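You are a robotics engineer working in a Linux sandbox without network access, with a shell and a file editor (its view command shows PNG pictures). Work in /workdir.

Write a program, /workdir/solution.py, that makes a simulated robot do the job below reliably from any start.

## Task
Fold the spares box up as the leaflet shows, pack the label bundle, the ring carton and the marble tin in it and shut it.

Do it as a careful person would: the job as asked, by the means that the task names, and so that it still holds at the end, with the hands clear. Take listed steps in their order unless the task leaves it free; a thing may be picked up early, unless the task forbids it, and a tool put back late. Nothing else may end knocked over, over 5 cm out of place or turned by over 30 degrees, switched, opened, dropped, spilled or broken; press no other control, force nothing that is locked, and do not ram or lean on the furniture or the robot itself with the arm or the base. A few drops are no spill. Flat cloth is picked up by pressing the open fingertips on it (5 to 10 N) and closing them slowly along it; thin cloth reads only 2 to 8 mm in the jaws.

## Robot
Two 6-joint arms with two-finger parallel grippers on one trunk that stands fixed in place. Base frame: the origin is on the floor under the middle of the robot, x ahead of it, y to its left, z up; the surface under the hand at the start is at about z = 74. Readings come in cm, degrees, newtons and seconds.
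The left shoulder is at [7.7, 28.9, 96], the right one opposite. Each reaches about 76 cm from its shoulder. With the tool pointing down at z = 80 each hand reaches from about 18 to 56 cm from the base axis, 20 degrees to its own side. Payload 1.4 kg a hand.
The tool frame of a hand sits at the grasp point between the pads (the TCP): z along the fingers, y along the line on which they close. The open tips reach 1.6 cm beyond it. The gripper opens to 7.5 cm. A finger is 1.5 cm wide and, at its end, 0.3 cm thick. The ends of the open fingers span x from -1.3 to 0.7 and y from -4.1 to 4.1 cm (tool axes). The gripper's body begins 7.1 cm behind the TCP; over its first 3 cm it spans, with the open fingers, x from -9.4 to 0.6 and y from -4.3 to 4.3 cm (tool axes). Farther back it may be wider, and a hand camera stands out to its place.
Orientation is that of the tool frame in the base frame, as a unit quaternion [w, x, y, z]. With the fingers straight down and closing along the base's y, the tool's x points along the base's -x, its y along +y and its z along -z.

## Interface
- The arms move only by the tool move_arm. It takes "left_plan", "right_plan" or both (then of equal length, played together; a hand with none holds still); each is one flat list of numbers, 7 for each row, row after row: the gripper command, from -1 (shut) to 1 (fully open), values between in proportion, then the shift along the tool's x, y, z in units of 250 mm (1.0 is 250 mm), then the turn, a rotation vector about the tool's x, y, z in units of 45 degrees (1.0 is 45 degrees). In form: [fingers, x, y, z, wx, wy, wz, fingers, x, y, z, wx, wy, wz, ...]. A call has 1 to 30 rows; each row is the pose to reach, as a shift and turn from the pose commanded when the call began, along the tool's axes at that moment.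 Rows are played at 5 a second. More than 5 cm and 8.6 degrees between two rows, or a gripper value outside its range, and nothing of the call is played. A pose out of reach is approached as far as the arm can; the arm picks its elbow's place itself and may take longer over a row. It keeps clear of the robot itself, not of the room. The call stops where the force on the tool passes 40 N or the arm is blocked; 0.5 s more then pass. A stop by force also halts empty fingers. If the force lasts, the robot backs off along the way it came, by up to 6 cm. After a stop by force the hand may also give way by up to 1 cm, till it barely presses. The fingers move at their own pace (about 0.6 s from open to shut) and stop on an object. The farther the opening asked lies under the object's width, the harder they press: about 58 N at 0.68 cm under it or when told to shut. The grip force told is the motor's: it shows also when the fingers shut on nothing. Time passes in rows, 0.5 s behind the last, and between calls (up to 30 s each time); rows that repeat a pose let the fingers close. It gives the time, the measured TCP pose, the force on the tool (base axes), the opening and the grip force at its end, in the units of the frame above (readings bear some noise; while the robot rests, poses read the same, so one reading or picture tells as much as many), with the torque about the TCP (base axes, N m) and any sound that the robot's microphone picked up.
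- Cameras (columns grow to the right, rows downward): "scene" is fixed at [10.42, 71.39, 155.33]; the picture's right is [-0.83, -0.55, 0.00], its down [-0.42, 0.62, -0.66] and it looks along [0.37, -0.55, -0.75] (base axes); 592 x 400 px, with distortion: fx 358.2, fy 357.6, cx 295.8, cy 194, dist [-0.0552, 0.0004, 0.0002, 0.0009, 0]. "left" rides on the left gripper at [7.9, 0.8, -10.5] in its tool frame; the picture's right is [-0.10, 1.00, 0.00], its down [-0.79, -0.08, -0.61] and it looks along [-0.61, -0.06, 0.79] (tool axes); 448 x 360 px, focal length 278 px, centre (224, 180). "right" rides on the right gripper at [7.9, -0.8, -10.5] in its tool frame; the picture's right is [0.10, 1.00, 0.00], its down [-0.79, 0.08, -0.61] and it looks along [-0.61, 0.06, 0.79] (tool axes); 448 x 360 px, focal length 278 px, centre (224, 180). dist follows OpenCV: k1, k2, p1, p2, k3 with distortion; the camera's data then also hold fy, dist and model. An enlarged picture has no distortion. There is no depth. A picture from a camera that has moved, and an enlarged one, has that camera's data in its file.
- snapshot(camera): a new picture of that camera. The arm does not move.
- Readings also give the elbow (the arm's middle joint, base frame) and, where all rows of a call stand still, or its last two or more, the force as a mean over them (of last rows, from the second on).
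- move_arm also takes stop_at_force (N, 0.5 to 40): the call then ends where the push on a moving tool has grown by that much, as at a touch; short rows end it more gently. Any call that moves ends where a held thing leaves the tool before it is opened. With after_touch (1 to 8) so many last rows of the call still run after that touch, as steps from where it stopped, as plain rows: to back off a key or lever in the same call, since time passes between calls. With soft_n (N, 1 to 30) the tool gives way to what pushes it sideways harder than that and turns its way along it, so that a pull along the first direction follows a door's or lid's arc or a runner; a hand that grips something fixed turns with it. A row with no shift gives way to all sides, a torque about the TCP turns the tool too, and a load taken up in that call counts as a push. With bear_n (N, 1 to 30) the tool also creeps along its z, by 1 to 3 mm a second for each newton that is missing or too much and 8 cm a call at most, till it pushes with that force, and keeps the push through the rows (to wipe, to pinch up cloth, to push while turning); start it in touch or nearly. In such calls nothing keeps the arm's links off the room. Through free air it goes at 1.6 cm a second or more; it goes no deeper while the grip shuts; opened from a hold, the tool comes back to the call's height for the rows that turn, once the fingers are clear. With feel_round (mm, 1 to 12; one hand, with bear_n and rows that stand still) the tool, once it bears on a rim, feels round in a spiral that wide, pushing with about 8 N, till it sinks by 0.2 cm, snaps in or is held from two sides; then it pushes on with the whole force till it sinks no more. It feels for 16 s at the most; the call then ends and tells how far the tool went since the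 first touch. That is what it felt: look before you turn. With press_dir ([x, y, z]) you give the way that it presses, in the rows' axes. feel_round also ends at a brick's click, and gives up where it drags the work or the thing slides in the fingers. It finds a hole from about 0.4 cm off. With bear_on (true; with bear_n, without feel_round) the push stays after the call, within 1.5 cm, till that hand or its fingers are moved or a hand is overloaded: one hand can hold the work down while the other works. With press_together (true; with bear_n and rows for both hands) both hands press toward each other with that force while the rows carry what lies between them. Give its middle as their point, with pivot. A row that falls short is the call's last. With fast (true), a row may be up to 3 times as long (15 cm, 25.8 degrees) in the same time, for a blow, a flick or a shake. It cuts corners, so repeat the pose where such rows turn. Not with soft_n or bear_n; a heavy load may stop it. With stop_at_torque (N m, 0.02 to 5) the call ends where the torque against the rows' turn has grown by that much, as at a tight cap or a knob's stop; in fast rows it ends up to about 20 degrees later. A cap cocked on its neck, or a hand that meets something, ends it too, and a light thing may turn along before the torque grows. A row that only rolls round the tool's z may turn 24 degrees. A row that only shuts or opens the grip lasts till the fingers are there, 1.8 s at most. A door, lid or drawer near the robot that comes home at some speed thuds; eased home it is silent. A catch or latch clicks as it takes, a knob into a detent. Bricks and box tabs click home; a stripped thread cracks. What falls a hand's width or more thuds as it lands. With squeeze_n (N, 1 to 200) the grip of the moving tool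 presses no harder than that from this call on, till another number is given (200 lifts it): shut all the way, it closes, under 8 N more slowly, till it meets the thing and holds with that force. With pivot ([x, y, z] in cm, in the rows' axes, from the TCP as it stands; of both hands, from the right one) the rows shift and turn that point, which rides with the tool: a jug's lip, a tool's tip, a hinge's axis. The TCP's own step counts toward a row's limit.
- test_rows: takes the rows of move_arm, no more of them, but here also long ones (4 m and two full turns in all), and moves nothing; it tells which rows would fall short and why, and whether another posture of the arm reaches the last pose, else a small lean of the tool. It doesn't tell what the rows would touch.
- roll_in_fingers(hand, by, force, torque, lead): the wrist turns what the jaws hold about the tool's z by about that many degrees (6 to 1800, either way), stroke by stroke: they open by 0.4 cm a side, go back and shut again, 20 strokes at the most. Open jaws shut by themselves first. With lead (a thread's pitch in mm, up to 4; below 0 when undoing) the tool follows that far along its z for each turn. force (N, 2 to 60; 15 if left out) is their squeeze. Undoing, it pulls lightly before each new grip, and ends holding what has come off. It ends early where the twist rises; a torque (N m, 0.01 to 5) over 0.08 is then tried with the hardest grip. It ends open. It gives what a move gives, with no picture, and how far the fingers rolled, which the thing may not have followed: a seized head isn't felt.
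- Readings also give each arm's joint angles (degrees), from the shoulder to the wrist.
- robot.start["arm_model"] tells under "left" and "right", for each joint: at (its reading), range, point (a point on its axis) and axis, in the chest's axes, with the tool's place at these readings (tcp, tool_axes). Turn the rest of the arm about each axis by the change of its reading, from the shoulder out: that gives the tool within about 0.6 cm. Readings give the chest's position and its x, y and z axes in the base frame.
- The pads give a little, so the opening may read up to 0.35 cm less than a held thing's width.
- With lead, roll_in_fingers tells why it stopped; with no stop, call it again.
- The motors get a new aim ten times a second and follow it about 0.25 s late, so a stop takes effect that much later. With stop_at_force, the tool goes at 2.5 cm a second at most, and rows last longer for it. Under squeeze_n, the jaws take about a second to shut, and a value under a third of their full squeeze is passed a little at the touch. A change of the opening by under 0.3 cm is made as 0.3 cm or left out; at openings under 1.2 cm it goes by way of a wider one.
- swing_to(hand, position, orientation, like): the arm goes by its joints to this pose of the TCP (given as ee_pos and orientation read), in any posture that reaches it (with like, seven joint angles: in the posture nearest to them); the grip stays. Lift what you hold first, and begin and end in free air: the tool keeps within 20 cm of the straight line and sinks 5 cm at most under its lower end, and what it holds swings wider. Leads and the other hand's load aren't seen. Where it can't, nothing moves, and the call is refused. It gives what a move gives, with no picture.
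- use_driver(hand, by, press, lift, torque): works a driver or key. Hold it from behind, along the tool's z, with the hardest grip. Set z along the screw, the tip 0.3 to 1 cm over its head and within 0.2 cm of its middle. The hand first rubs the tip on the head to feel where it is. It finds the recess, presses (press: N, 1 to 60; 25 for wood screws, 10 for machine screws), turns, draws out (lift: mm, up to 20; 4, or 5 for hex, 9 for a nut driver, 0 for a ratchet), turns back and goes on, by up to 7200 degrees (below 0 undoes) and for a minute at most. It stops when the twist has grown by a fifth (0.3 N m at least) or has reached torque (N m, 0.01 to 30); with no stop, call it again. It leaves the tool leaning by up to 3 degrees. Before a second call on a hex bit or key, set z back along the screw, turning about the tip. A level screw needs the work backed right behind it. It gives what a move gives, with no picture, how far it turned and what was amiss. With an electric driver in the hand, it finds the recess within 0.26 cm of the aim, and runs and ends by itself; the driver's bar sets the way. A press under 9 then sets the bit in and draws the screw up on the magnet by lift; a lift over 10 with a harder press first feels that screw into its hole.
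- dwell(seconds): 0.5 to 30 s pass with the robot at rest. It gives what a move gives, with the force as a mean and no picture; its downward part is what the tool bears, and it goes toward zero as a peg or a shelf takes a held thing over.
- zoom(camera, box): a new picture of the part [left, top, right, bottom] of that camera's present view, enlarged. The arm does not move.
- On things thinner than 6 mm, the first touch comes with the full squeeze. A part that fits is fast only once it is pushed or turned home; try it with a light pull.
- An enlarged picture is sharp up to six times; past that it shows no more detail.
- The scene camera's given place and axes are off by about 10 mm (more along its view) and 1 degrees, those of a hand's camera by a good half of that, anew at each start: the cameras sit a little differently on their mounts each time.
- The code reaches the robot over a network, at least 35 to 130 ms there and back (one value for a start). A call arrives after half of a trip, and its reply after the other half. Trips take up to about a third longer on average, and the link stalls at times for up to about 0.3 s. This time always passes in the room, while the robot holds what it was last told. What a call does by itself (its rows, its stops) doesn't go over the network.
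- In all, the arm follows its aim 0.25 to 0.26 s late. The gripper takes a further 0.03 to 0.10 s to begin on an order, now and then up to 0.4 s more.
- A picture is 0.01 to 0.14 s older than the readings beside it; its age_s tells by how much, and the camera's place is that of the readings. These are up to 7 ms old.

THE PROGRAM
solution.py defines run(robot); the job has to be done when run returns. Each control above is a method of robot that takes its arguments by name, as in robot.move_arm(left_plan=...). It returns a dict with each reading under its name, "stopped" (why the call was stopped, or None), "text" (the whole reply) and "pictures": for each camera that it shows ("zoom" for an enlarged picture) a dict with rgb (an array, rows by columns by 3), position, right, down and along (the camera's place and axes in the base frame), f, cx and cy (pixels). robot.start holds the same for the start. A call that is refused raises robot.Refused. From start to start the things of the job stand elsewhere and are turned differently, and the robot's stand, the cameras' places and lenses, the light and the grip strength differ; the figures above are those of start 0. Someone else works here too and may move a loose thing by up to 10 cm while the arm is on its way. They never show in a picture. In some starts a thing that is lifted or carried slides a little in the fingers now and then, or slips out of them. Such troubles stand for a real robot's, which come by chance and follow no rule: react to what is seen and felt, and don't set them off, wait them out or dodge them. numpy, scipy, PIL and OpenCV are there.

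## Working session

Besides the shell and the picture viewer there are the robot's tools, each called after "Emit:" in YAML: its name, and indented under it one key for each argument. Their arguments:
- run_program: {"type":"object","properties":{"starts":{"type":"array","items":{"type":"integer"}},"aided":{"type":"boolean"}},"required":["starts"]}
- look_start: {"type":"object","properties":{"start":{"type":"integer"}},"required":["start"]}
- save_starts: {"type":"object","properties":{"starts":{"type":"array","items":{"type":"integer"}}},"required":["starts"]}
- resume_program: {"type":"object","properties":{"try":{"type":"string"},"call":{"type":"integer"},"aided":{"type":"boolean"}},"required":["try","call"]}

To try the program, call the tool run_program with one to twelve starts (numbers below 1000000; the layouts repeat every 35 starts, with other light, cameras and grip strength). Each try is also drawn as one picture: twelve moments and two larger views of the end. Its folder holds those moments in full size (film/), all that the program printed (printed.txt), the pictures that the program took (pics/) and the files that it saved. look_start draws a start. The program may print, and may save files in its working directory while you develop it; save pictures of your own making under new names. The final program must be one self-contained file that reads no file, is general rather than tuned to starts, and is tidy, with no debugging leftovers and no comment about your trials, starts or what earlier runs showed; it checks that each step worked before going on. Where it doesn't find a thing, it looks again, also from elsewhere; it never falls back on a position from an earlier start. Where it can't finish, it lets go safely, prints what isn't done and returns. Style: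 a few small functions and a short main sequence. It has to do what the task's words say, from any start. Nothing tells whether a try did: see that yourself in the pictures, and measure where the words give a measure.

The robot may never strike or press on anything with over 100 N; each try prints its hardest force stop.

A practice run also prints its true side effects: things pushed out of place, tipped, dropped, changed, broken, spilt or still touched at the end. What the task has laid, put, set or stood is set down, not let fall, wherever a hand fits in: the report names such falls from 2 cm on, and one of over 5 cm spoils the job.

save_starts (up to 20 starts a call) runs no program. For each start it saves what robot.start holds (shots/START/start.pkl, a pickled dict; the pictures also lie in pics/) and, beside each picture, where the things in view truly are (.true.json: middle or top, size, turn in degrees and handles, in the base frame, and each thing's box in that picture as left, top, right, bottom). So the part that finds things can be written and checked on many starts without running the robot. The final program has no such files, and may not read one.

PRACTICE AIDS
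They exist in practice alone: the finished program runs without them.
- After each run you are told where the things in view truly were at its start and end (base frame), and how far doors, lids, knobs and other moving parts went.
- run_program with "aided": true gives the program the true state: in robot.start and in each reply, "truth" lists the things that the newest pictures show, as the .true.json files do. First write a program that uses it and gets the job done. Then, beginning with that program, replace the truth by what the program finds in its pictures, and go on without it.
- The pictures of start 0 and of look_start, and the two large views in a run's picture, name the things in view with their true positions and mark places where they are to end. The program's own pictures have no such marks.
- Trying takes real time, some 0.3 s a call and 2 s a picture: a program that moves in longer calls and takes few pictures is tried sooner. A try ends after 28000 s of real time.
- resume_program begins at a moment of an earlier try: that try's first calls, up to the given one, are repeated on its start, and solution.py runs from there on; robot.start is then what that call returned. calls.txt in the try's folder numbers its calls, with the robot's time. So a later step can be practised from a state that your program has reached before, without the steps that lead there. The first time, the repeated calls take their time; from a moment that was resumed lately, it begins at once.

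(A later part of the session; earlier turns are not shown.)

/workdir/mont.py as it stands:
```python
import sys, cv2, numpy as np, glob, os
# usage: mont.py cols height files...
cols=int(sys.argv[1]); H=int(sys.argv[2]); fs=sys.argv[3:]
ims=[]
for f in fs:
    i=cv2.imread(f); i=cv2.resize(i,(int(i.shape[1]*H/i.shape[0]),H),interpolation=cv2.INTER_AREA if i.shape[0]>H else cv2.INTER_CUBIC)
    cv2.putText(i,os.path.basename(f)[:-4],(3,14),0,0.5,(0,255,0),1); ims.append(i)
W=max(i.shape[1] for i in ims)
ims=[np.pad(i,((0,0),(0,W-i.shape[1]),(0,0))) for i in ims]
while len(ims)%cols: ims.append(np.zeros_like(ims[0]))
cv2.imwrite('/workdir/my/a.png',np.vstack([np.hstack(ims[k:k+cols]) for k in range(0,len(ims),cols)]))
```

View /workdir/my/a.png

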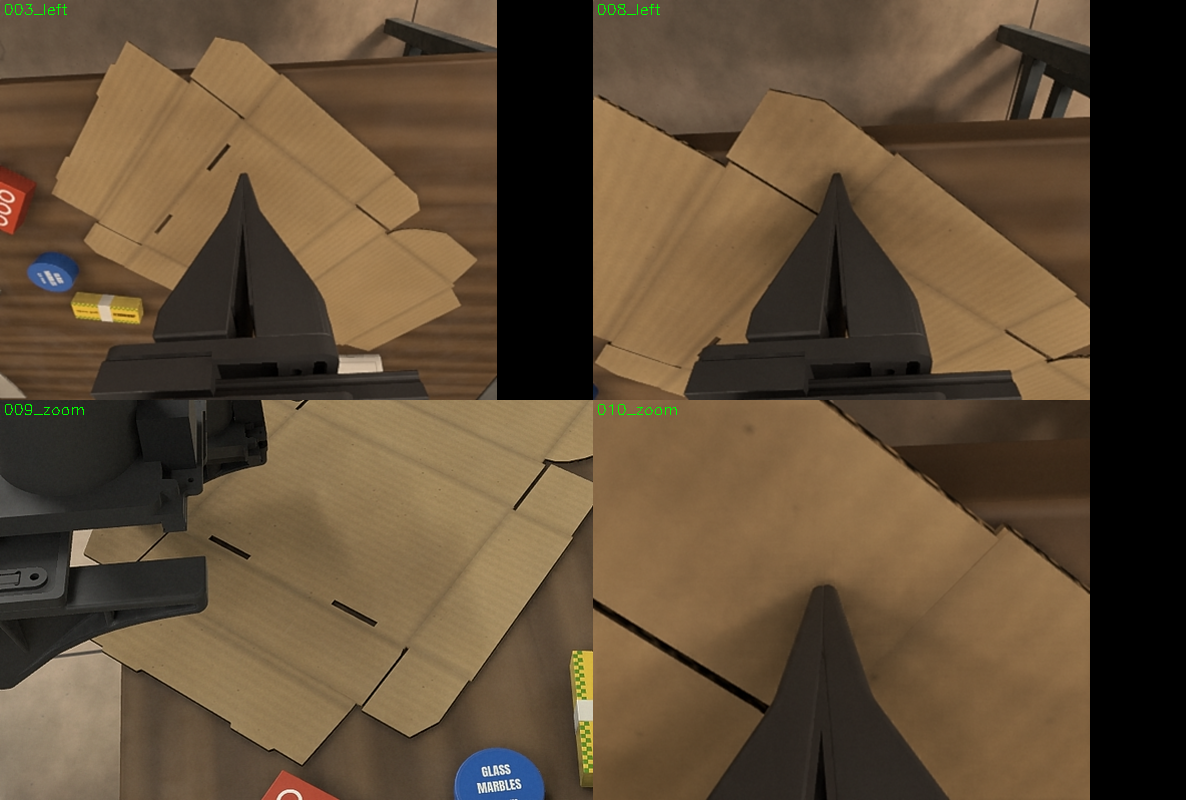

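```bash
cd /workdir; cat > devlib.py <<'E'
import numpy as np, cv2, pickle, json
from scipy.spatial.transform import Rotation as Rot, Slerp
np.set_printoptions(precision=2,suppress=True,linewidth=200)
_log=open('log.txt','w')
def log(*a):
    print(*a,file=_log,flush=True)
def unit(v):
    v=np.asarray(v,float); return v/np.linalg.norm(v)
def Rz(d): return Rot.from_euler('z',d,degrees=True).as_matrix()
def Rx(d): return Rot.from_euler('x',d,degrees=True).as_matrix()
def Ry(d): return Rot.from_euler('y',d,degrees=True).as_matrix()
def frame(z,x):
    z=unit(z); x=np.asarray(x,float); x=unit(x-z*(x@z)); return np.column_stack([x,np.cross(z,x),z])
DOWN=frame([0,0,-1],[-1,0,0])
def rotvec(R): return Rot.from_matrix(R).as_rotvec()
class Bot:
    def __init__(s,robot):
        s.r=robot; s.last=robot.start
        s.cmd={h:s.pose(h) for h in ('left','right')}
        s.g={h:(1.0 if s.last[h+'_gripper_width']>7.3 else -1.0 if s.last[h+'_gripper_width']<0.7 else s.last[h+'_gripper_width']/3.75-1) for h in ('left','right')}
        s.n=0
    def pose(s,h):
        q=s.last[h+'_orientation']
        return np.array(s.last[h+'_ee_pos'],float),Rot.from_quat([q[1],q[2],q[3],q[0]]).as_matrix()
    def force(s,h): return np.array(s.last.get(h+'_mean force',s.last[h+'_force']))
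    def play(s,rows,**kw):
        """rows: {hand:[(p,R,g),...]}"""
        n=max(len(v) for v in rows.values())
        rows={h:v+[v[-1]]*(n-len(v)) for h,v in rows.items()}
        for k in range(0,n,30):
            plans={}
            for h,v in rows.items():
                p0,R0=s.cmd[h]
                plans[h+'_plan']=[float(x) for p,R,g in v[k:k+30] for x in (g,*(R0.T@(p-p0)/25),*(rotvec(R0.T@R)/(np.pi/4)))]
            s.last=s.r.move_arm(**plans,**kw); s.n+=1
            st=s.last['stopped']
            if st:
                log('  STOP',st[:150])
                import re
                m=re.search(r'row (\d+)',st); i=k+(int(m.group(1))-1 if m else 0)
                for h,v in rows.items():
                    a=s.cmd[h] if i==k else v[i-1]; b=v[i]
                    d=b[0]-a[0]; t=np.clip((s.pose(h)[0]-a[0])@d/max(d@d,1e-9),-3,1)
                    s.cmd[h]=(a[0]+t*d,a[1]@Rot.from_rotvec(max(t,0)*rotvec(a[1].T@b[1])).as_matrix()); s.g[h]=b[2]
                return st
            for h,v in rows.items():
                p,R,g=v[min(k+29,n-1)]; s.cmd[h]=(p,R); s.g[h]=g
            if 'short' in s.last['text']: log('  SHORT',[l for l in s.last['text'].split('\n') if 'short' in l])
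    def rows(s,h,way,step=3.0,turn=8.0,n=None):
        p0,R0=s.cmd[h]; g0=s.g[h]; out=[]
        for w in way:
            p=np.asarray(w[0],float); R=w[1] if len(w)>1 and w[1] is not None else R0; g=w[2] if len(w)>2 else g0
            rv=rotvec(R0.T@R)
            m=n or max(1,int(np.ceil(max(np.linalg.norm(p-p0)/step,np.degrees(np.linalg.norm(rv))/turn))))
            for i in range(1,m+1):
                out.append((p0+(p-p0)*i/m,R0@Rot.from_rotvec(rv*i/m).as_matrix(),g))
            p0,R0,g0=p,R,g
        return out
    def go(s,h,*way,step=3.0,hold=0,**kw):
        r=s.rows(h,way,step); return s.play({h:r+[r[-1]]*hold},**kw)
    def go2(s,l,r,step=3.0,hold=0,**kw):
        a=s.rows('left',l,step); b=s.rows('right',r,step)
        return s.play({'left':a+[a[-1]]*hold,'right':b+[b[-1]]*hold},**kw)
    def state(s,h,tag=''):
        p,R=s.pose(h); c,Rc=s.cmd[h]
        log(f'{tag} {h} t={s.last["t"]} p',p,'err',p-c,'rot',np.degrees(rotvec(R@Rc.T)),'F',s.force(h),'w',s.last[h+'_gripper_width'],'q',np.round(s.last[h+'_joint angles']).astype(int))
    def snap(s,cam,box=None):
        r=s.r.zoom(camera=cam,box=box) if box else s.r.snapshot(camera=cam)
        s.truth={t['name'].replace('spares box ',''):t for t in r.get('truth',[])}
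        return list(r['pictures'].values())[0]
    def angles(s,tag=''):
        b=s.truth.get('spares box',{})
        log(tag,'BOX',b.get('centre'),b.get('yaw'),b.get('tilt'),{''.join(w[0] for w in n.split())+('d' if n=='lid' else ''):round(t['now']) for n,t in s.truth.items() if 'now' in t})
E
cat > solution.py <<'E'
import sys; sys.path.insert(0,'/workdir')
from devlib import *
def run(robot):
    b=Bot(robot); pics=[]
    def rec(h,box=None):
        p=b.snap(h,box); pics.append((h,p,b.pose(h) if h!='scene' else None,b.last.get(h+'_joint angles')))
    c=np.array([44.7,16.2,74.1])
    b.go2([([36,22,104],Ry(20)@DOWN,1)],[([30,-25,100],DOWN,1)],hold=2); b.state('left')
    rec('left'); rec('left',[112,90,336,270])
    b.go('left',([42,22,97],Ry(36)@DOWN,1),hold=2); b.state('left'); rec('left')
    b.go('left',([42,8,88],Ry(25)@DOWN,1),hold=2); b.state('left'); rec('left')
    b.go('left',([42,38,88],Ry(25)@DOWN,1),hold=2); b.state('left'); rec('left')
    # look at left gripper from right camera
    Rr=frame(Rx(53)@[0,0,-1],[0,0,-1])
    Rr=frame([0,np.cos(np.radians(37)),-np.sin(np.radians(37))],[0,0,-1])
    b.go2([([36,22,92],DOWN,-1)],[([36,-8,90],Rr,1)],hold=2); b.state('left'); b.state('right')
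    rec('right'); rec('right',[130,60,320,220])
    b.go('left',([36,22,92],Rz(90)@DOWN,-1),hold=2); b.state('left'); rec('right',[130,60,320,220])
    b.go('left',([36,22,92],Rz(-90)@DOWN,1),hold=2); b.state('left'); rec('right',[130,60,320,220]); rec('scene')
    pickle.dump(pics,open('pics.pkl','wb'))
E
```

```text
(no output)
```

Emit:
run_program:
  starts: [19]

```text
start 19: the program ran to its end; ended at 16 s after 17 calls; force stops 0; side effects: none; picture: runs/005_start19/film.png
truly, at the start (base frame, cm): spares box middle [44.7, 16.2, 74.1], turned -4.0 degrees; label bundle middle [55.2, -19.2, 74.9], turned -164.0 degrees; spares box inside top [44.7, 16.3, 74.3], turned -4.0 degrees; ring carton middle [63.3, -8.6, 75.0], turned -128.0 degrees; marble tin middle [43.2, -15.2, 75.0], turned -51.0 degrees; spares box left side middle [31.9, 17.0, 74.1], turned to 0.0 degrees (shut 90.0, open 0.0); spares box left front ear middle [31.3, 6.5, 74.1], turned to -0.0 degrees (shut 90.0, open 0.0); spindle gear middle [43.9, -28.5, 77.5], turned -90.0 degrees; spares box front wall middle [44.1, 5.6, 74.1], turned to -0.0 degrees (shut 90.0, open 0.0); spares box left back ear middle [32.6, 27.5, 74.1], turned to 0.0 degrees (shut 90.0, open 0.0); big gear middle [34.4, -36.5, 77.0], turned -90.0 degrees; spares box wall top middle [43.9, 2.6, 74.1], turned to -0.0 degrees (shut 90.0, open 0.0); spindle gear middle [52.4, -28.5, 77.5], turned -90.0 degrees; spares box inner wall middle [43.7, -0.3, 74.1], turned to -0.0 degrees (shut 90.0, open 0.0); spares box back wall middle [45.4, 26.7, 74.1], turned to -0.0 degrees (shut 90.0, open 0.0); idler gear middle [45.4, -37.5, 75.4], turned -90.0 degrees
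truly, at the end (base frame, cm): spares box middle [44.7, 16.2, 74.1], turned -4.0 degrees; label bundle middle [55.2, -19.2, 74.9], turned -164.0 degrees; spares box inside top [44.7, 16.3, 74.3], turned -4.0 degrees; ring carton middle [63.3, -8.6, 75.0], turned -128.0 degrees; marble tin middle [43.2, -15.2, 75.0], turned -51.0 degrees; spares box left side middle [31.9, 17.0, 74.1], turned to 0.0 degrees (shut 90.0, open 0.0); spares box inner wall middle [43.7, -0.3, 74.1], turned to -0.0 degrees (shut 90.0, open 0.0); spares box wall top middle [43.9, 2.6, 74.1], turned to -0.0 degrees (shut 90.0, open 0.0); spares box left front ear middle [31.3, 6.5, 74.1], turned to -0.0 degrees (shut 90.0, open 0.0); spares box left back ear middle [32.6, 27.5, 74.1], turned to 0.0 degrees (shut 90.0, open 0.0); spares box front wall middle [44.1, 5.6, 74.1], turned to -0.0 degrees (shut 90.0, open 0.0); spares box back wall middle [45.4, 26.7, 74.1], turned to -0.0 degrees (shut 90.0, open 0.0); spindle gear middle [43.9, -28.5, 77.5], turned -90.0 degrees; spares box right front ear middle [56.8, 4.9, 74.1], turned to -0.0 degrees (shut 90.0, open 0.0); spares box left lid wing middle [34.4, 37.8, 74.1], turned to 0.0 degrees (shut 90.0, open 0.0); spindle gear middle [52.4, -28.5, 77.5], turned -90.0 degrees
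truly, parts that move: spares box left side turns from 90 (shut) to 0 (open) degrees: 0 at the start, 0 to 0 on the way, 0 at the end; spares box left front ear turns from 90 (shut) to 0 (open) degrees: -0 at the start, -0 to -0 on the way, -0 at the end; spares box front wall turns from 90 (shut) to 0 (open) degrees: -0 at the start, -0 to -0 on the way, -0 at the end; spares box left back ear turns from 90 (shut) to 0 (open) degrees: 0 at the start, 0 to 0 on the way, 0 at the end; spares box wall top turns from 90 (shut) to 0 (open) degrees: -0 at the start, -0 to -0 on the way, -0 at the end; spares box inner wall turns from 90 (shut) to 0 (open) degrees: -0 at the start, -0 to -0 on the way, -0 at the end; spares box back wall turns from 90 (shut) to 0 (open) degrees: -0 at the start, -0 to -0 on the way, -0 at the end; spares box right front ear turns from 90 (shut) to 0 (open) degrees: -0 at the start, -0 to -0 on the way, -0 at the end
```

```bash
cd /workdir; d=$(ls -d runs/* | tail -1); ls $d $d/pics | tr '\n' ' '; cat $d/log.txt; python3 mont.py 3 360 $(ls $d/pics/*.png | tail -n +4)
```

```text
runs/005_start19: calls.txt film film.png log.txt pics pics.pkl printed.txt solution.py  runs/005_start19/pics: 000_left.json 000_left.png 000_right.json 000_right.png 000_scene.json 000_scene.png 002_left.json 002_left.png 003_zoom.json 003_zoom.png 005_left.json 005_left.png 007_left.json 007_left.png 010_left.json 010_left.png 012_right.json 012_right.png 013_zoom.json 013_zoom.png 016_zoom.json 016_zoom.png 018_zoom.json 018_zoom.png 019_scene.json 019_scene.png   SHORT ['left hand out of reach, approached as far as the arm can: row 3 (row 3: joint 4 at its end (1 is at the shoulder); short by 2.8 cm and 4.0 degrees)']
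 left t=1.2 p [33.03 16.56 98.86] err [-2.97 -5.44 -5.14] rot [  0.17 -12.66   0.32] F [-3.5  0.9 -1.4] w 7.51 q [22 22  0 78 87 87 22]
  SHORT ['left hand out of reach, approached as far as the arm can: row 1 (row 1: joint 4 at its end (1 is at the shoulder); short by 1.7 cm and 3.0 degrees)']
 left t=2.1 p [33.13 16.55 98.43] err [-8.87 -5.45  1.43] rot [  0.04 -27.28  -0.26] F [-4.   1.8 -1.5] w 7.51 q [22 23  0 78 87 87 21]
 left t=4.4 p [36.89  2.46 90.52] err [-5.11 -5.54  2.52] rot [ -0.79 -25.92  -0.89] F [-3.59  2.83 -1.32] w 7.51 q [38 40  0 67 72 90 37]
 left t=7.5 p [37.37 32.01 89.56] err [-4.63 -5.99  1.56] rot [  0.25 -25.34   0.06] F [3.3  0.11 0.09] w 7.51 q [-3 21  0 99 60 90 -3]
 left t=11.2 p [29.92 16.25 90.44] err [-6.08 -5.75 -1.56] rot [ -0.69 -25.65  -0.92] F [ 1.65 -1.05  0.56] w 0.0 q [ 33  -9   0 131  36 103  30]
 right t=11.2 p [36.92 -6.87 88.6 ] err [ 0.92  1.13 -1.4 ] rot [-0.88  0.8  -1.05] F [-2.09 -1.02  0.6 ] w 7.51 q [ 22  14   0 120  20  43 -55]
 left t=14.7 p [30.3  16.32 90.93] err [-5.7  -5.68 -1.07] rot [ -0.25 -26.23  -0.49] F [ 2.15 -0.31  0.8 ] w 0.0 q [ 28 -21   0 143  34 102 115]
  SHORT ['left hand out of reach, approached as far as the arm can: row 1 (row 1: joint 6 at its end (1 is at the shoulder); short by 0.1 cm and 6.0 degrees)']
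 left t=16.1 p [30.27 16.35 90.96] err [-5.73 -5.65 -1.04] rot [  40.83   -1.14 -174.06] F [1.1 0.7 0.9] w 7.48 q [ 28 -22   0 144  34 102 117]
```

View /workdir/my/a.png

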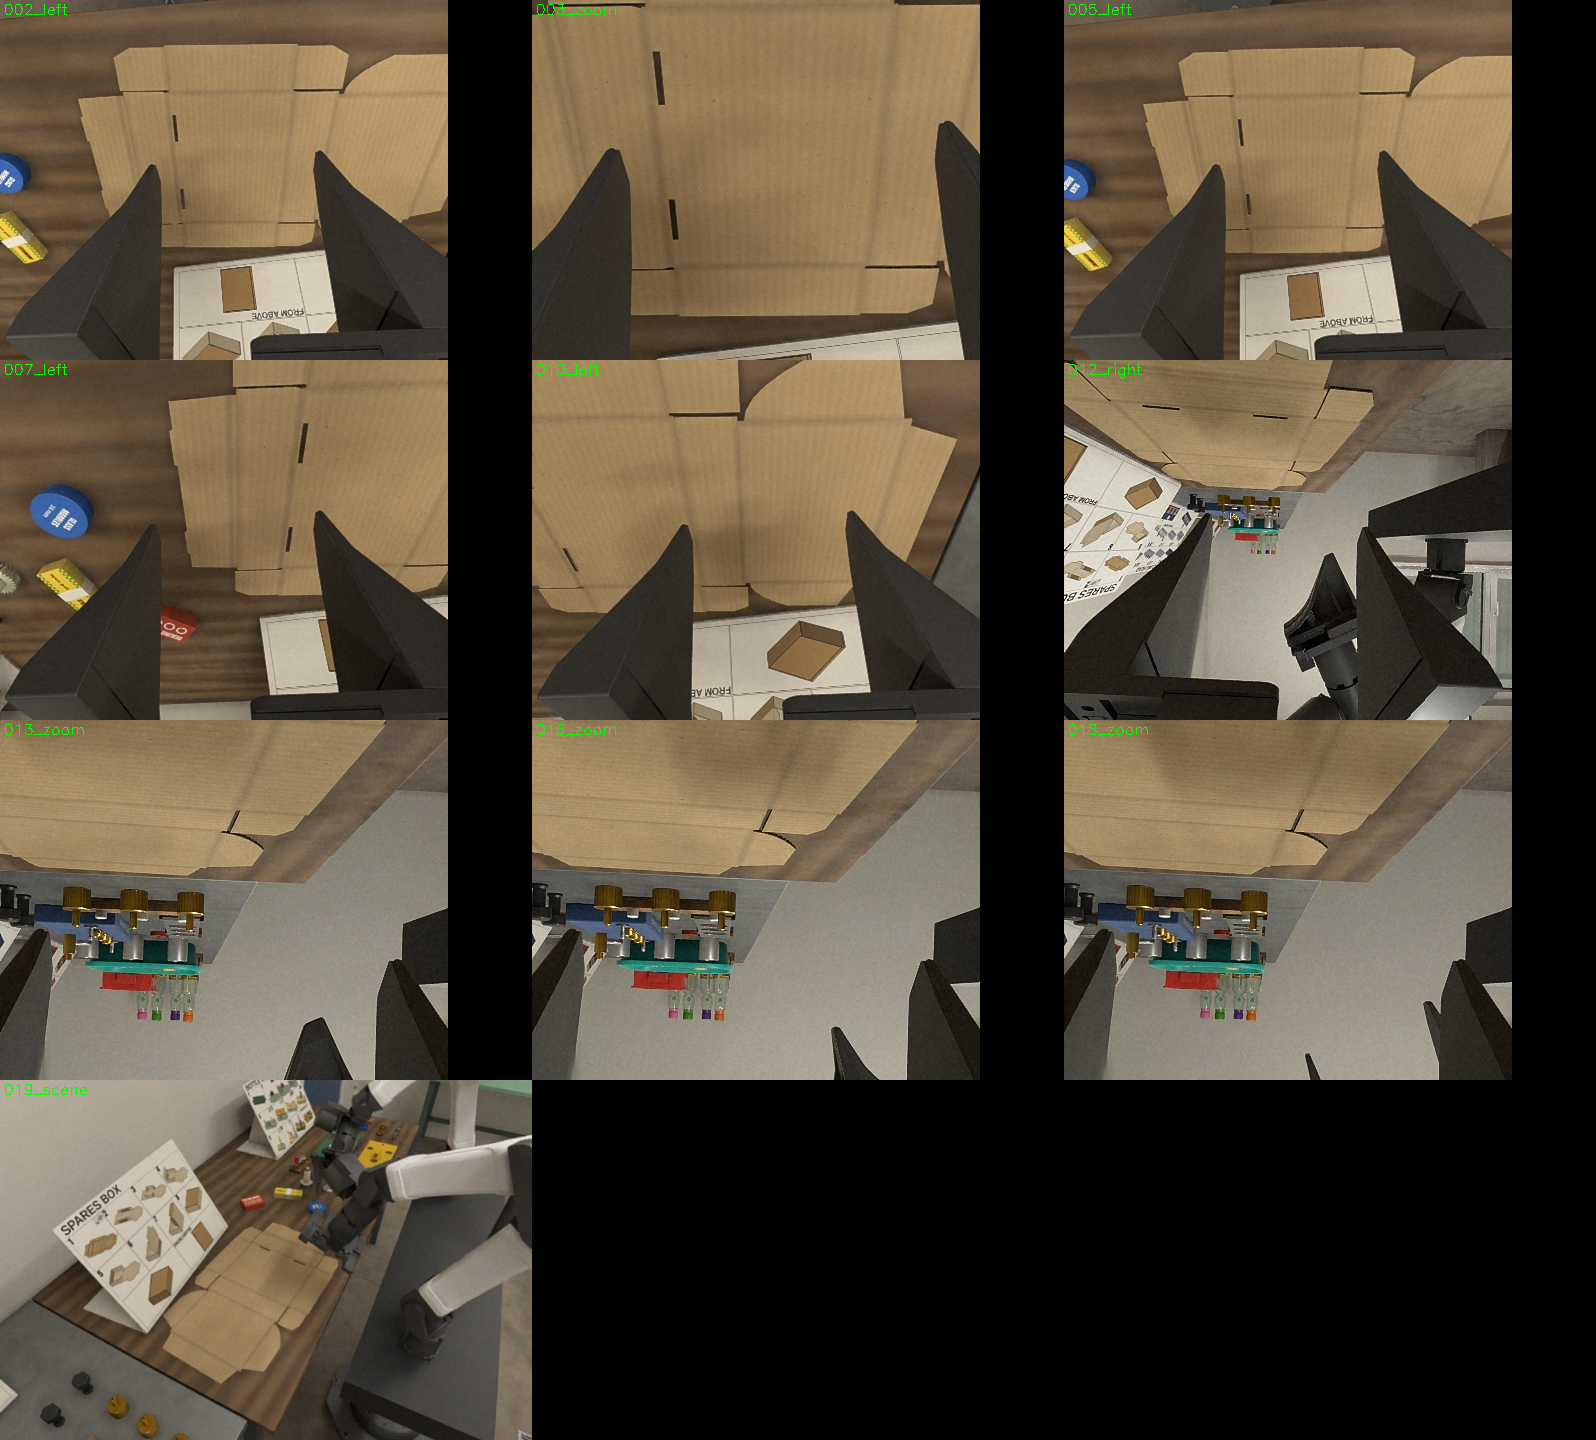

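```bash
cd /workdir; cat > kin.py <<'E'
import numpy as np
from scipy.spatial.transform import Rotation as Rot
LIM=np.array([[-148,173],[-88,118],[2,175],[-88,88],[2,178],[-118,118]],float)
BASE={'left':np.array([6.,30.,96.]),'right':np.array([6.,-30.,96.])}
L1,L2,L3,BEND=26.4,25.22,7.39,13.76
def ik(h,p,R):
    """joint angles (deg) and the wrist points; None when out of reach"""
    W=np.asarray(p)-R@[4.43,0,16.63]-BASE[h]
    a=np.arctan2(W[1],W[0]); e=np.array([np.cos(a),np.sin(a),0]); s=np.array([-np.sin(a),np.cos(a),0])
    z=R[:,2]; side=np.degrees(np.arcsin(np.clip(z@s,-1,1)))
    pitch=np.arctan2(z@e,z[2])%(2*np.pi)
    d=np.array([np.sin(pitch),np.cos(pitch)])
    P=np.array([W@e-2.0,W[2]])-L3*d; D=np.linalg.norm(P)
    c=(D*D-L1*L1-L2*L2)/(2*L1*L2)
    if abs(c)>1: return None
    el=np.arccos(c); q2=np.arctan2(P[0],P[1])-np.arctan2(L2*np.sin(el),L1+L2*np.cos(el))
    q3=np.degrees(el)+BEND; q2=np.degrees(q2); q4=np.degrees(pitch)-q2-q3
    n=e*np.cos(pitch)-np.array([0,0,1])*np.sin(pitch)
    roll=np.degrees(np.arctan2(np.cross(n,R[:,0])@z,n@R[:,0]))
    sg=-1 if h=='left' else 1
    return np.array([sg*np.degrees(a),q2,q3,q4,90+sg*side*-1 if False else 90-sg*side,sg*roll])
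def margin(h,p,R):
    q=ik(h,p,R)
    if q is None: return -99
    m=np.minimum(q-LIM[:,0],LIM[:,1]-q); m[2]=min(m[2],q[2]-BEND-8)
    return m.min()
if __name__=='__main__':
    import pickle
    np.set_printoptions(precision=1,suppress=True)
    for h,p,pose,q in pickle.load(open('runs/005_start19/pics.pkl','rb')):
        if pose: print(h,ik(h,*pose),q)
E
python3 kin.py
cat > rect.py <<'E'
import pickle, numpy as np, cv2
from scipy.spatial.transform import Rotation as Rot
P=pickle.load(open('runs/005_start19/pics.pkl','rb'))
def proj(pic,X):
    Rm=np.array([pic['right'],pic['down'],pic['along']]); Y=(X-pic['position'])@Rm.T
    return np.stack([pic['f']*Y[...,0]/Y[...,2]+pic['cx'],pic['f']*Y[...,1]/Y[...,2]+pic['cy']],-1)
a=np.radians(-4); R=np.array([[np.cos(a),-np.sin(a),0],[np.sin(a),np.cos(a),0],[0,0,1]])
S=18
u,v=np.meshgrid(np.arange(-24,38,1/S),np.arange(-20,20,1/S))
X=np.stack([v,u,0*u],-1)@R.T+[44.7,16.2,74.3]
out=[]
for i in (0,):
    pic=P[i][1]; m=proj(pic,X).astype(np.float32)
    out.append(cv2.remap(pic['rgb'][:,:,::-1],m[...,0],m[...,1],cv2.INTER_CUBIC))
for o in out:
    for x in (-10.15,10.15): cv2.line(o,(0,int((x+20)*S)),(2000,int((x+20)*S)),(255,0,0),1)
    for y in (-13.92,-13.23,-7.9,7.9,13.19,27.92): cv2.line(o,(int((y+24)*S),0),(int((y+24)*S),2000),(255,0,0),1)
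cv2.imwrite('my/a.png',np.vstack(out))
E
python3 rect.py
```

```text
left [21.8 21.9 78.1 86.8 87.4 22. ] [21.8, 21.9, 0.0, 78.2, 86.8, 87.3, 22.0]
left [21.8 21.9 78.1 86.8 87.4 22. ] [21.8, 21.9, 0.0, 78.2, 86.8, 87.3, 22.0]
left [21.6 23.4 77.5 87.3 86.9 21.2] [21.6, 23.3, 0.0, 77.6, 87.3, 86.9, 21.2]
left [38.1 40.7 66.3 71.9 90.1 37. ] [38.1, 40.5, 0.0, 66.6, 71.8, 90.0, 37.1]
left [-3.1 21.1 98.9 59.7 90.2 -3. ] [-3.1, 21.0, 0.0, 98.9, 59.8, 90.2, -3.0]
right [ 22.4  13.9 120.1  19.5  43.3 -54.6] [22.4, 13.9, 0.0, 120.2, 19.5, 43.3, -54.6]
right [ 22.4  13.9 120.1  19.5  43.3 -54.6] [22.4, 13.9, 0.0, 120.2, 19.5, 43.3, -54.6]
right [ 22.4  13.9 120.   19.4  43.1 -54.7] [22.4, 13.9, 0.0, 120.1, 19.2, 43.1, -54.7]
right [ 22.4  14.  120.   19.4  43.1 -54.6] [22.4, 13.9, 0.0, 120.1, 19.2, 43.1, -54.7]
```

View /workdir/my/a.png

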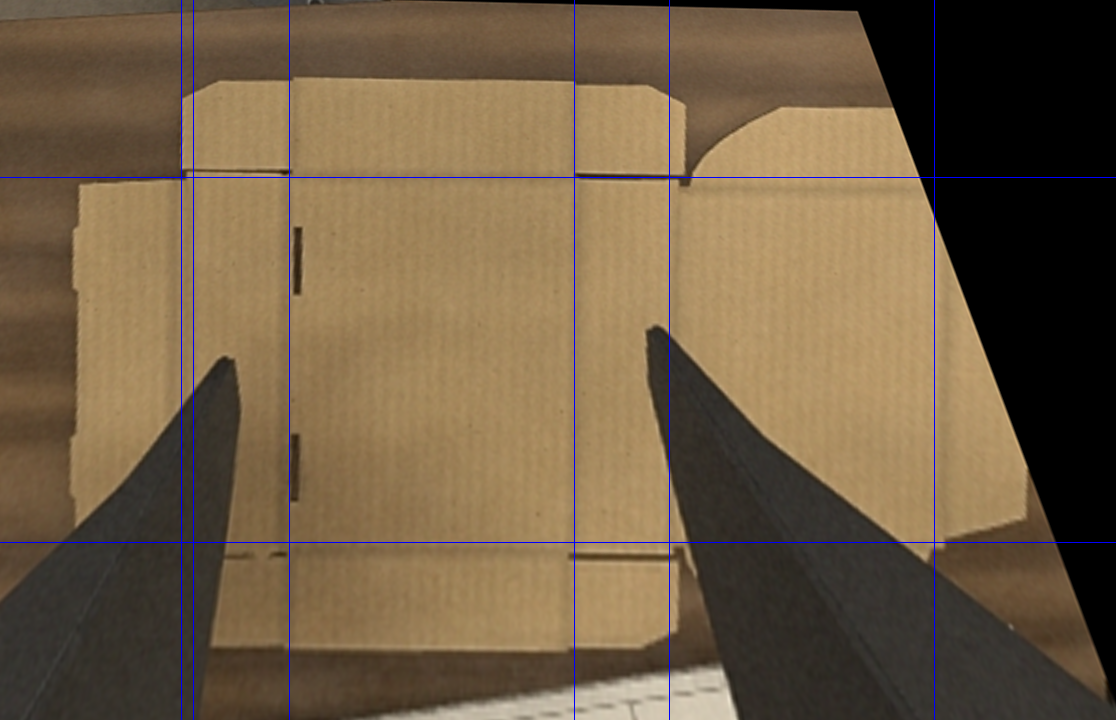

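```bash
cd /workdir; cat > solution.py <<'E'
import sys; sys.path.insert(0,'/workdir')
from devlib import *
from kin import *
def run(robot):
    b=Bot(robot); pics=[]
    def rec(h,box=None):
        p=b.snap(h,box); pics.append((h,p,b.pose('left'),b.last.get('left_gripper_width')))
    Rr=frame([0,np.cos(np.radians(37)),-np.sin(np.radians(37))],[0,0,-1])
    b.go2([([38,26,86],DOWN,-1)],[([38,-6,92],Rr,1)],hold=2); b.state('left'); b.state('right')
    rec('right',[140,90,310,270])
    b.go('left',([38,26,86],Rz(80)@DOWN,-1),hold=2); b.state('left'); rec('right',[140,90,310,270])
    b.go('left',([38,26,86],Rz(-90)@DOWN,-1),hold=2); b.state('left'); rec('right',[140,90,310,270])
    b.go('left',([38,26,86],Rz(-90)@DOWN,1),hold=4); b.state('left'); rec('right',[140,90,310,270])
    pickle.dump(pics,open('pics.pkl','wb'))
E
```

```text
(no output)
```

Emit:
run_program:
  starts: [19]
  aided: true

```text
start 19: the program ran to its end; ended at 15 s after 8 calls; force stops 0; side effects: none; picture: runs/006_start19/film.png
truly, at the start (base frame, cm): spares box middle [44.7, 16.2, 74.1], turned -4.0 degrees; label bundle middle [55.2, -19.2, 74.9], turned -164.0 degrees; spares box inside top [44.7, 16.3, 74.3], turned -4.0 degrees; ring carton middle [63.3, -8.6, 75.0], turned -128.0 degrees; marble tin middle [43.2, -15.2, 75.0], turned -51.0 degrees; spares box left side middle [31.9, 17.0, 74.1], turned to 0.0 degrees (shut 90.0, open 0.0); spares box left front ear middle [31.3, 6.5, 74.1], turned to -0.0 degrees (shut 90.0, open 0.0); spindle gear middle [43.9, -28.5, 77.5], turned -90.0 degrees; spares box front wall middle [44.1, 5.6, 74.1], turned to -0.0 degrees (shut 90.0, open 0.0); spares box left back ear middle [32.6, 27.5, 74.1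], turned to 0.0 degrees (shut 90.0, open 0.0); big gear middle [34.4, -36.5, 77.0], turned -90.0 degrees; spares box wall top middle [43.9, 2.6, 74.1], turned to -0.0 degrees (shut 90.0, open 0.0); spindle gear middle [52.4, -28.5, 77.5], turned -90.0 degrees; spares box inner wall middle [43.7, -0.3, 74.1], turned to -0.0 degrees (shut 90.0, open 0.0); spares box back wall middle [45.4, 26.7, 74.1], turned to -0.0 degrees (shut 90.0, open 0.0); idler gear middle [45.4, -37.5, 75.4], turned -90.0 degrees
truly, at the end (base frame, cm): spares box middle [44.7, 16.2, 74.1], turned -4.0 degrees; label bundle middle [55.2, -19.2, 74.9], turned -164.0 degrees; spares box inside top [44.7, 16.3, 74.3], turned -4.0 degrees; ring carton middle [63.3, -8.6, 75.0], turned -128.0 degrees; marble tin middle [43.2, -15.2, 75.0], turned -51.0 degrees; spares box left back ear middle [32.6, 27.5, 74.1], turned to 0.0 degrees (shut 90.0, open 0.0); spares box back wall middle [45.4, 26.7, 74.1], turned to -0.0 degrees (shut 90.0, open 0.0); spares box left side middle [31.9, 17.0, 74.1], turned to 0.0 degrees (shut 90.0, open 0.0); spares box left lid wing middle [34.4, 37.8, 74.1], turned to 0.0 degrees (shut 90.0, open 0.0); spares box lid middle [46.1, 36.8, 74.1], turned to 0.0 degrees (shut 90.0, open 0.0); spares box inner wall middle [43.7, -0.3, 74.1], turned to -0.0 degrees (shut 90.0, open 0.0); spares box wall top middle [43.9, 2.6, 74.1], turned to -0.0 degrees (shut 90.0, open 0.0); spares box front wall middle [44.1, 5.6, 74.1], turned to -0.0 degrees (shut 90.0, open 0.0); spares box left front ear middle [31.3, 6.5, 74.1], turned to -0.0 degrees (shut 90.0, open 0.0); spares box right back ear middle [58.2, 25.8, 74.1], turned to 0.0 degrees (shut 90.0, open 0.0);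 spares box lid flap middle [46.7, 46.3, 74.1], turned to 0.0 degrees (shut 90.0, open 0.0)
truly, parts that move: spares box left side turns from 90 (shut) to 0 (open) degrees: 0 at the start, 0 to 0 on the way, 0 at the end; spares box left front ear turns from 90 (shut) to 0 (open) degrees: -0 at the start, -0 to -0 on the way, -0 at the end; spares box front wall turns from 90 (shut) to 0 (open) degrees: -0 at the start, -0 to -0 on the way, -0 at the end; spares box left back ear turns from 90 (shut) to 0 (open) degrees: 0 at the start, 0 to 0 on the way, 0 at the end; spares box wall top turns from 90 (shut) to 0 (open) degrees: -0 at the start, -0 to -0 on the way, -0 at the end; spares box inner wall turns from 90 (shut) to 0 (open) degrees: -0 at the start, -0 to -0 on the way, -0 at the end; spares box back wall turns from 90 (shut) to 0 (open) degrees: -0 at the start, -0 to -0 on the way, -0 at the end; spares box left lid wing turns from 90 (shut) to 0 (open) degrees: 0 at the start, 0 to 0 on the way, 0 at the end
```

```bash
cd /workdir; d=$(ls -d runs/* | tail -1); cat $d/log.txt; python3 - $d <<'E'
import pickle,sys,numpy as np,cv2
P=pickle.load(open(sys.argv[1]+'/pics.pkl','rb'))
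def proj(pic,X):
    Rm=np.array([pic['right'],pic['down'],pic['along']]); Y=(X-pic['position'])@Rm.T
    return np.stack([pic['f']*Y[...,0]/Y[...,2]+pic['cx'],pic['f']*Y[...,1]/Y[...,2]+pic['cy']],-1)
S=22; out=[]
for k,(h,pic,(p,R),w) in enumerate(P):
    u,v=np.meshgrid(np.arange(-12,12,1/S),np.arange(-18,3,1/S))
    X=(np.stack([u,0*u,v],-1) if k==0 else np.stack([0*u-0.3,u,v],-1))@R.T+p
    m=proj(pic,X).astype(np.float32); o=cv2.remap(pic['rgb'][:,:,::-1],m[...,0],m[...,1],cv2.INTER_CUBIC)
    o=(255*(o/255.)**0.55).astype(np.uint8)
    for a in range(-12,12,2):
        for z in range(-18,3,2): cv2.circle(o,((a+12)*S,(z+18)*S),2 if a or z else 4,(0,0,255) if a and z else (0,255,0),-1)
    out.append(o)
cv2.imwrite('my/a.png',np.vstack([np.hstack(out[:2]),np.hstack(out[2:])]))
E
```

```text
 left t=3.6 p [37.71 25.8  86.25] err [-0.29 -0.2   0.25] rot [-0.34  0.57  0.34] F [-2.63  0.18  0.34] w 0.0 q [  6  25   0 101  54  90   7]
 right t=3.6 p [37.7  -6.39 91.91] err [-0.3  -0.39 -0.09] rot [-1.17  0.72 -1.09] F [-1.89 -0.05 -0.12] w 7.51 q [ 23  12   0 114  27  44 -54]
 left t=6.9 p [38.03 25.87 85.71] err [ 0.03 -0.13 -0.29] rot [-0.37  1.33 -0.87] F [ 3.05 -0.33 -0.34] w 0.0 q [  0  20   0 111  51  90  79]
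 left t=12.4 p [37.93 25.95 85.64] err [-0.07 -0.05 -0.36] rot [-0.    1.3   0.97] F [ 3.04 -0.22 -0.22] w 0.0 q [ 15  20   0 110  51  90 -74]
 left t=14.6 p [37.98 25.96 85.61] err [-0.02 -0.04 -0.39] rot [-0.    1.13  0.49] F [ 3.3  -0.65 -0.46] w 7.48 q [ 15  20   0 110  51  90 -75]
```

View /workdir/my/a.png

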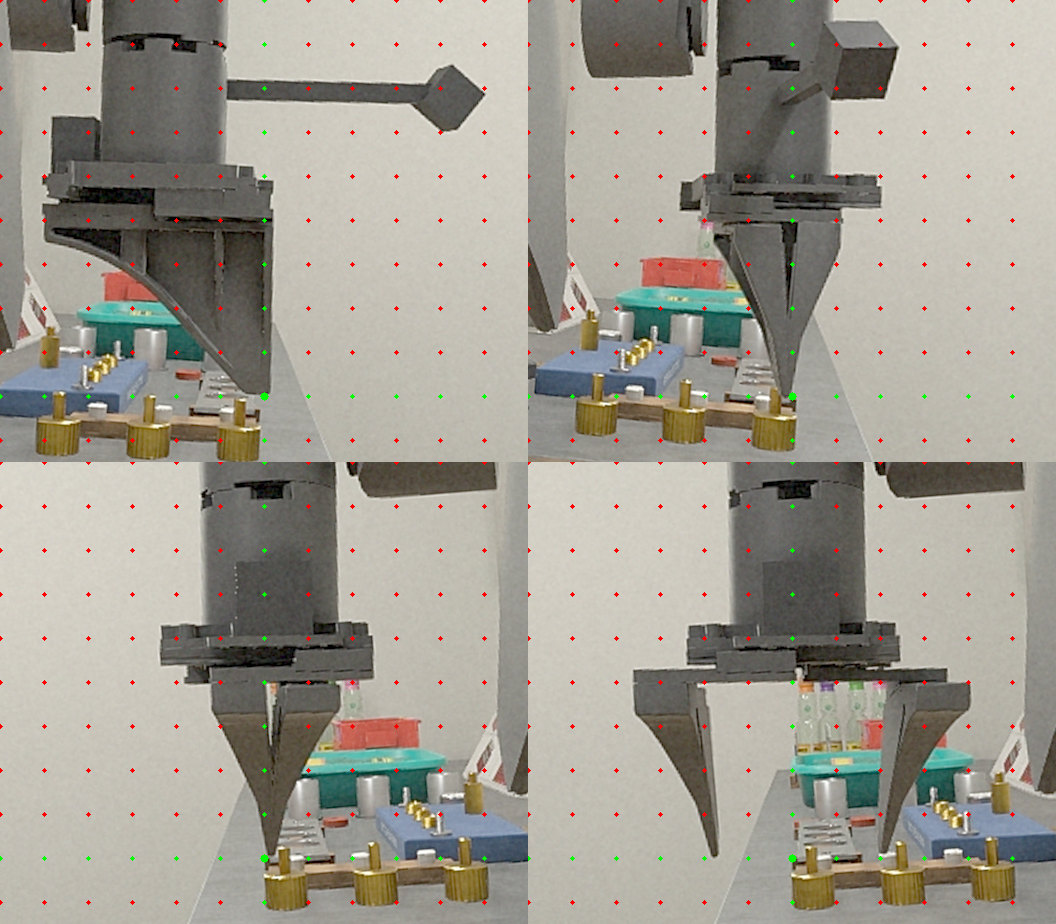

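```bash
cd /workdir; cat >> devlib.py <<'E'
from kin import ik, margin, BASE
def tcp(tip,R,y=0.0):
    return np.asarray(tip,float)-R@[0,y,1.6]
def lean(az,tilt,xaz):
    """tool pointing down, leaning by tilt toward azimuth az; tool x toward azimuth xaz"""
    a=np.radians(az); ax=np.array([np.sin(a),-np.cos(a),0])
    return Rot.from_rotvec(ax*np.radians(tilt)).as_matrix()@Rz(xaz-180)@DOWN
def azim(h,p):
    d=np.asarray(p)-BASE[h]; return np.degrees(np.arctan2(d[1],d[0]))
class Box:
    def __init__(s,c,yaw): s.c=np.array([c[0],c[1],74.0]); s.yaw=yaw; s.R=Rz(yaw)
    def __call__(s,x,y,z=0): return s.c+s.R@[x,y,z]
    def inv(s,p): return s.R.T@(p-s.c)
def zoombox(b,B,r=24,cy=4):
    pic=b.r.start['pictures'].get('scene') if b.r.start.get('pictures') else None
    if pic is None: pic=b.scene if hasattr(b,'scene') else b.snap('scene')
    b.scene=pic
    X=B(0,cy,3); Y=np.array([pic['right'],pic['down'],pic['along']])@(X-pic['position'])
    u,v=pic['f']*Y[:2]/Y[2]+[pic['cx'],pic['cy']]; w=pic['f']*r/Y[2]
    return [int(max(0,u-w)),int(max(0,v-w*0.67)),int(min(592,u+w)),int(min(400,v+w*0.67))]
def see(b,B,tag='',r=24,cy=2):
    b.snap('scene',zoombox(b,B,r,cy)); b.angles(f'{tag} n={b.r._n}')
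E
cat > solution.py <<'E'
import sys; sys.path.insert(0,'/workdir')
from devlib import *
def run(robot):
    b=Bot(robot); B=Box([44.7,16.2],-4)
    hp=B(1,-5); a=azim('right',hp); Rr=lean(a,25,a+180)
    Rl=lean(B.yaw,12,B.yaw-90)
    yb=3.75*np.sign(Rl[:,1]@-B.R[:,0])
    log(ik('right',tcp(hp,Rr),Rr),ik('left',tcp(B(-17,3),Rl,yb),Rl))
    b.go2([(tcp(B(-17,3,3),Rl,yb),Rl,1)],[(tcp(hp+[0,0,3],Rr),Rr,-1)],hold=2)
    b.state('left'); b.state('right')
    for z in (1,0,-0.5,-1,-1.5):
        b.go('right',(tcp(hp+[0,0,z],Rr),Rr),hold=2); b.state('right',z)
    for z in (1,0,-0.5,-1):
        b.go('left',(tcp(B(-17,3,z),Rl,yb),Rl),hold=2); b.state('left',z)
    for x in (-16,-15,-14.5,-14):
        b.go('left',(tcp(B(x,3,-0.7),Rl,yb),Rl),hold=2); b.state('left',x)
    b.snap('left'); b.angles()
    for x,z in ((-14,0.5),(-13.8,1.5),(-13,2.5),(-12,3),(-10,3)):
        b.go('left',(tcp(B(x,3,z),Rl,yb),Rl),step=0.5,hold=2); b.state('left',(x,z)); b.snap('left'); b.angles()
    b.go('left',(tcp(B(-16,3,3),Rl,yb),Rl),step=1,hold=2); see(b,B)
E
cat > last.sh <<'E'
d=$(ls -d /workdir/runs/* | tail -1); cat $d/log.txt
if [ -n "$1" ]; then python3 /workdir/mont.py $1 $2 $(ls $d/pics/*.png | grep -v '/000_' | tail -n ${3:-12}); fi
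E
chmod +x last.sh
```

```text
(no output)
```

Emit:
run_program:
  starts: [19]
  aided: true

```text
start 19: the program ran to its end; ended at 30 s after 27 calls; force stops 0; side effects: sp box is still touched; picture: runs/007_start19/film.png
truly, at the start (base frame, cm): spares box middle [44.7, 16.2, 74.1], turned -4.0 degrees; label bundle middle [55.2, -19.2, 74.9], turned -164.0 degrees; spares box inside top [44.7, 16.3, 74.3], turned -4.0 degrees; ring carton middle [63.3, -8.6, 75.0], turned -128.0 degrees; marble tin middle [43.2, -15.2, 75.0], turned -51.0 degrees; spares box left side middle [31.9, 17.0, 74.1], turned to 0.0 degrees (shut 90.0, open 0.0); spares box left front ear middle [31.3, 6.5, 74.1], turned to -0.0 degrees (shut 90.0, open 0.0); spindle gear middle [43.9, -28.5, 77.5], turned -90.0 degrees; spares box front wall middle [44.1, 5.6, 74.1], turned to -0.0 degrees (shut 90.0, open 0.0); spares box left back ear middle [32.6, 27.5, 74.1], turned to 0.0 degrees (shut 90.0, open 0.0); big gear middle [34.4, -36.5, 77.0], turned -90.0 degrees; spares box wall top middle [43.9, 2.6, 74.1], turned to -0.0 degrees (shut 90.0, open 0.0); spindle gear middle [52.4, -28.5, 77.5], turned -90.0 degrees; spares box inner wall middle [43.7, -0.3, 74.1], turned to -0.0 degrees (shut 90.0, open 0.0); spares box back wall middle [45.4, 26.7, 74.1], turned to -0.0 degrees (shut 90.0, open 0.0); idler gear middle [45.4, -37.5, 75.4], turned -90.0 degrees
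truly, at the end (base frame, cm): spares box middle [44.9, 16.3, 74.1], turned -4.0 degrees; spares box inside top [44.9, 16.4, 74.3], turned -4.0 degrees; ring carton middle [63.3, -8.6, 75.0], turned -128.0 degrees; marble tin middle [43.2, -15.2, 75.0], turned -51.0 degrees; spares box front wall middle [44.2, 5.7, 74.2], turned to 0.0 degrees (shut 90.0, open 0.0); spares box left side middle [32.1, 17.1, 74.2], turned to 0.1 degrees (shut 90.0, open 0.0); spares box wall top middle [44.0, 2.7, 74.2], turned to -0.0 degrees (shut 90.0, open 0.0); spares box left back ear middle [32.8, 27.6, 74.2], turned to -0.0 degrees (shut 90.0, open 0.0); spares box inner wall middle [43.8, -0.2, 74.2], turned to -0.0 degrees (shut 90.0, open 0.0); spares box right front ear middle [56.9, 4.9, 74.2], turned to 0.0 degrees (shut 90.0, open 0.0); spares box right side middle [57.7, 15.4, 74.2], turned to 0.0 degrees (shut 90.0, open 0.0); spares box left front ear middle [31.4, 6.6, 74.2], turned to -0.0 degrees (shut 90.0, open 0.0); spares box back wall middle [45.6, 26.8, 74.1], turned to -0.0 degrees (shut 90.0, open 0.0); spares box left lid wing middle [34.5, 38.0, 74.2], turned to 0.0 degrees (shut 90.0, open 0.0); spares box right back ear middle [58.3, 25.9, 74.2], turned to 0.0 degrees (shut 90.0, open 0.0); spares box lid middle [46.2, 36.8, 74.1], turned to 0.0 degrees (shut 90.0, open 0.0)
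truly, parts that move: spares box left side turns from 90 (shut) to 0 (open) degrees: 0 at the start, 0 to 0.1 on the way, 0.1 at the end; spares box left front ear turns from 90 (shut) to 0 (open) degrees: -0 at the start, -0 to -0 on the way, -0 at the end; spares box front wall turns from 90 (shut) to 0 (open) degrees: -0 at the start, -0 to -0 on the way, 0 at the end; spares box left back ear turns from 90 (shut) to 0 (open) degrees: 0 at the start, 0 to 0 on the way, -0 at the end; spares box wall top turns from 90 (shut) to 0 (open) degrees: -0 at the start, -0 to -0 on the way, -0 at the end; spares box inner wall turns from 90 (shut) to 0 (open) degrees: -0 at the start, -0 to -0 on the way, -0 at the end; spares box back wall turns from 90 (shut) to 0 (open) degrees: -0 at the start, -0 to -0 on the way, -0 at the end; spares box right front ear turns from 90 (shut) to 0 (open) degrees: -0 at the start, -0 to -0 on the way, 0 at the end
```

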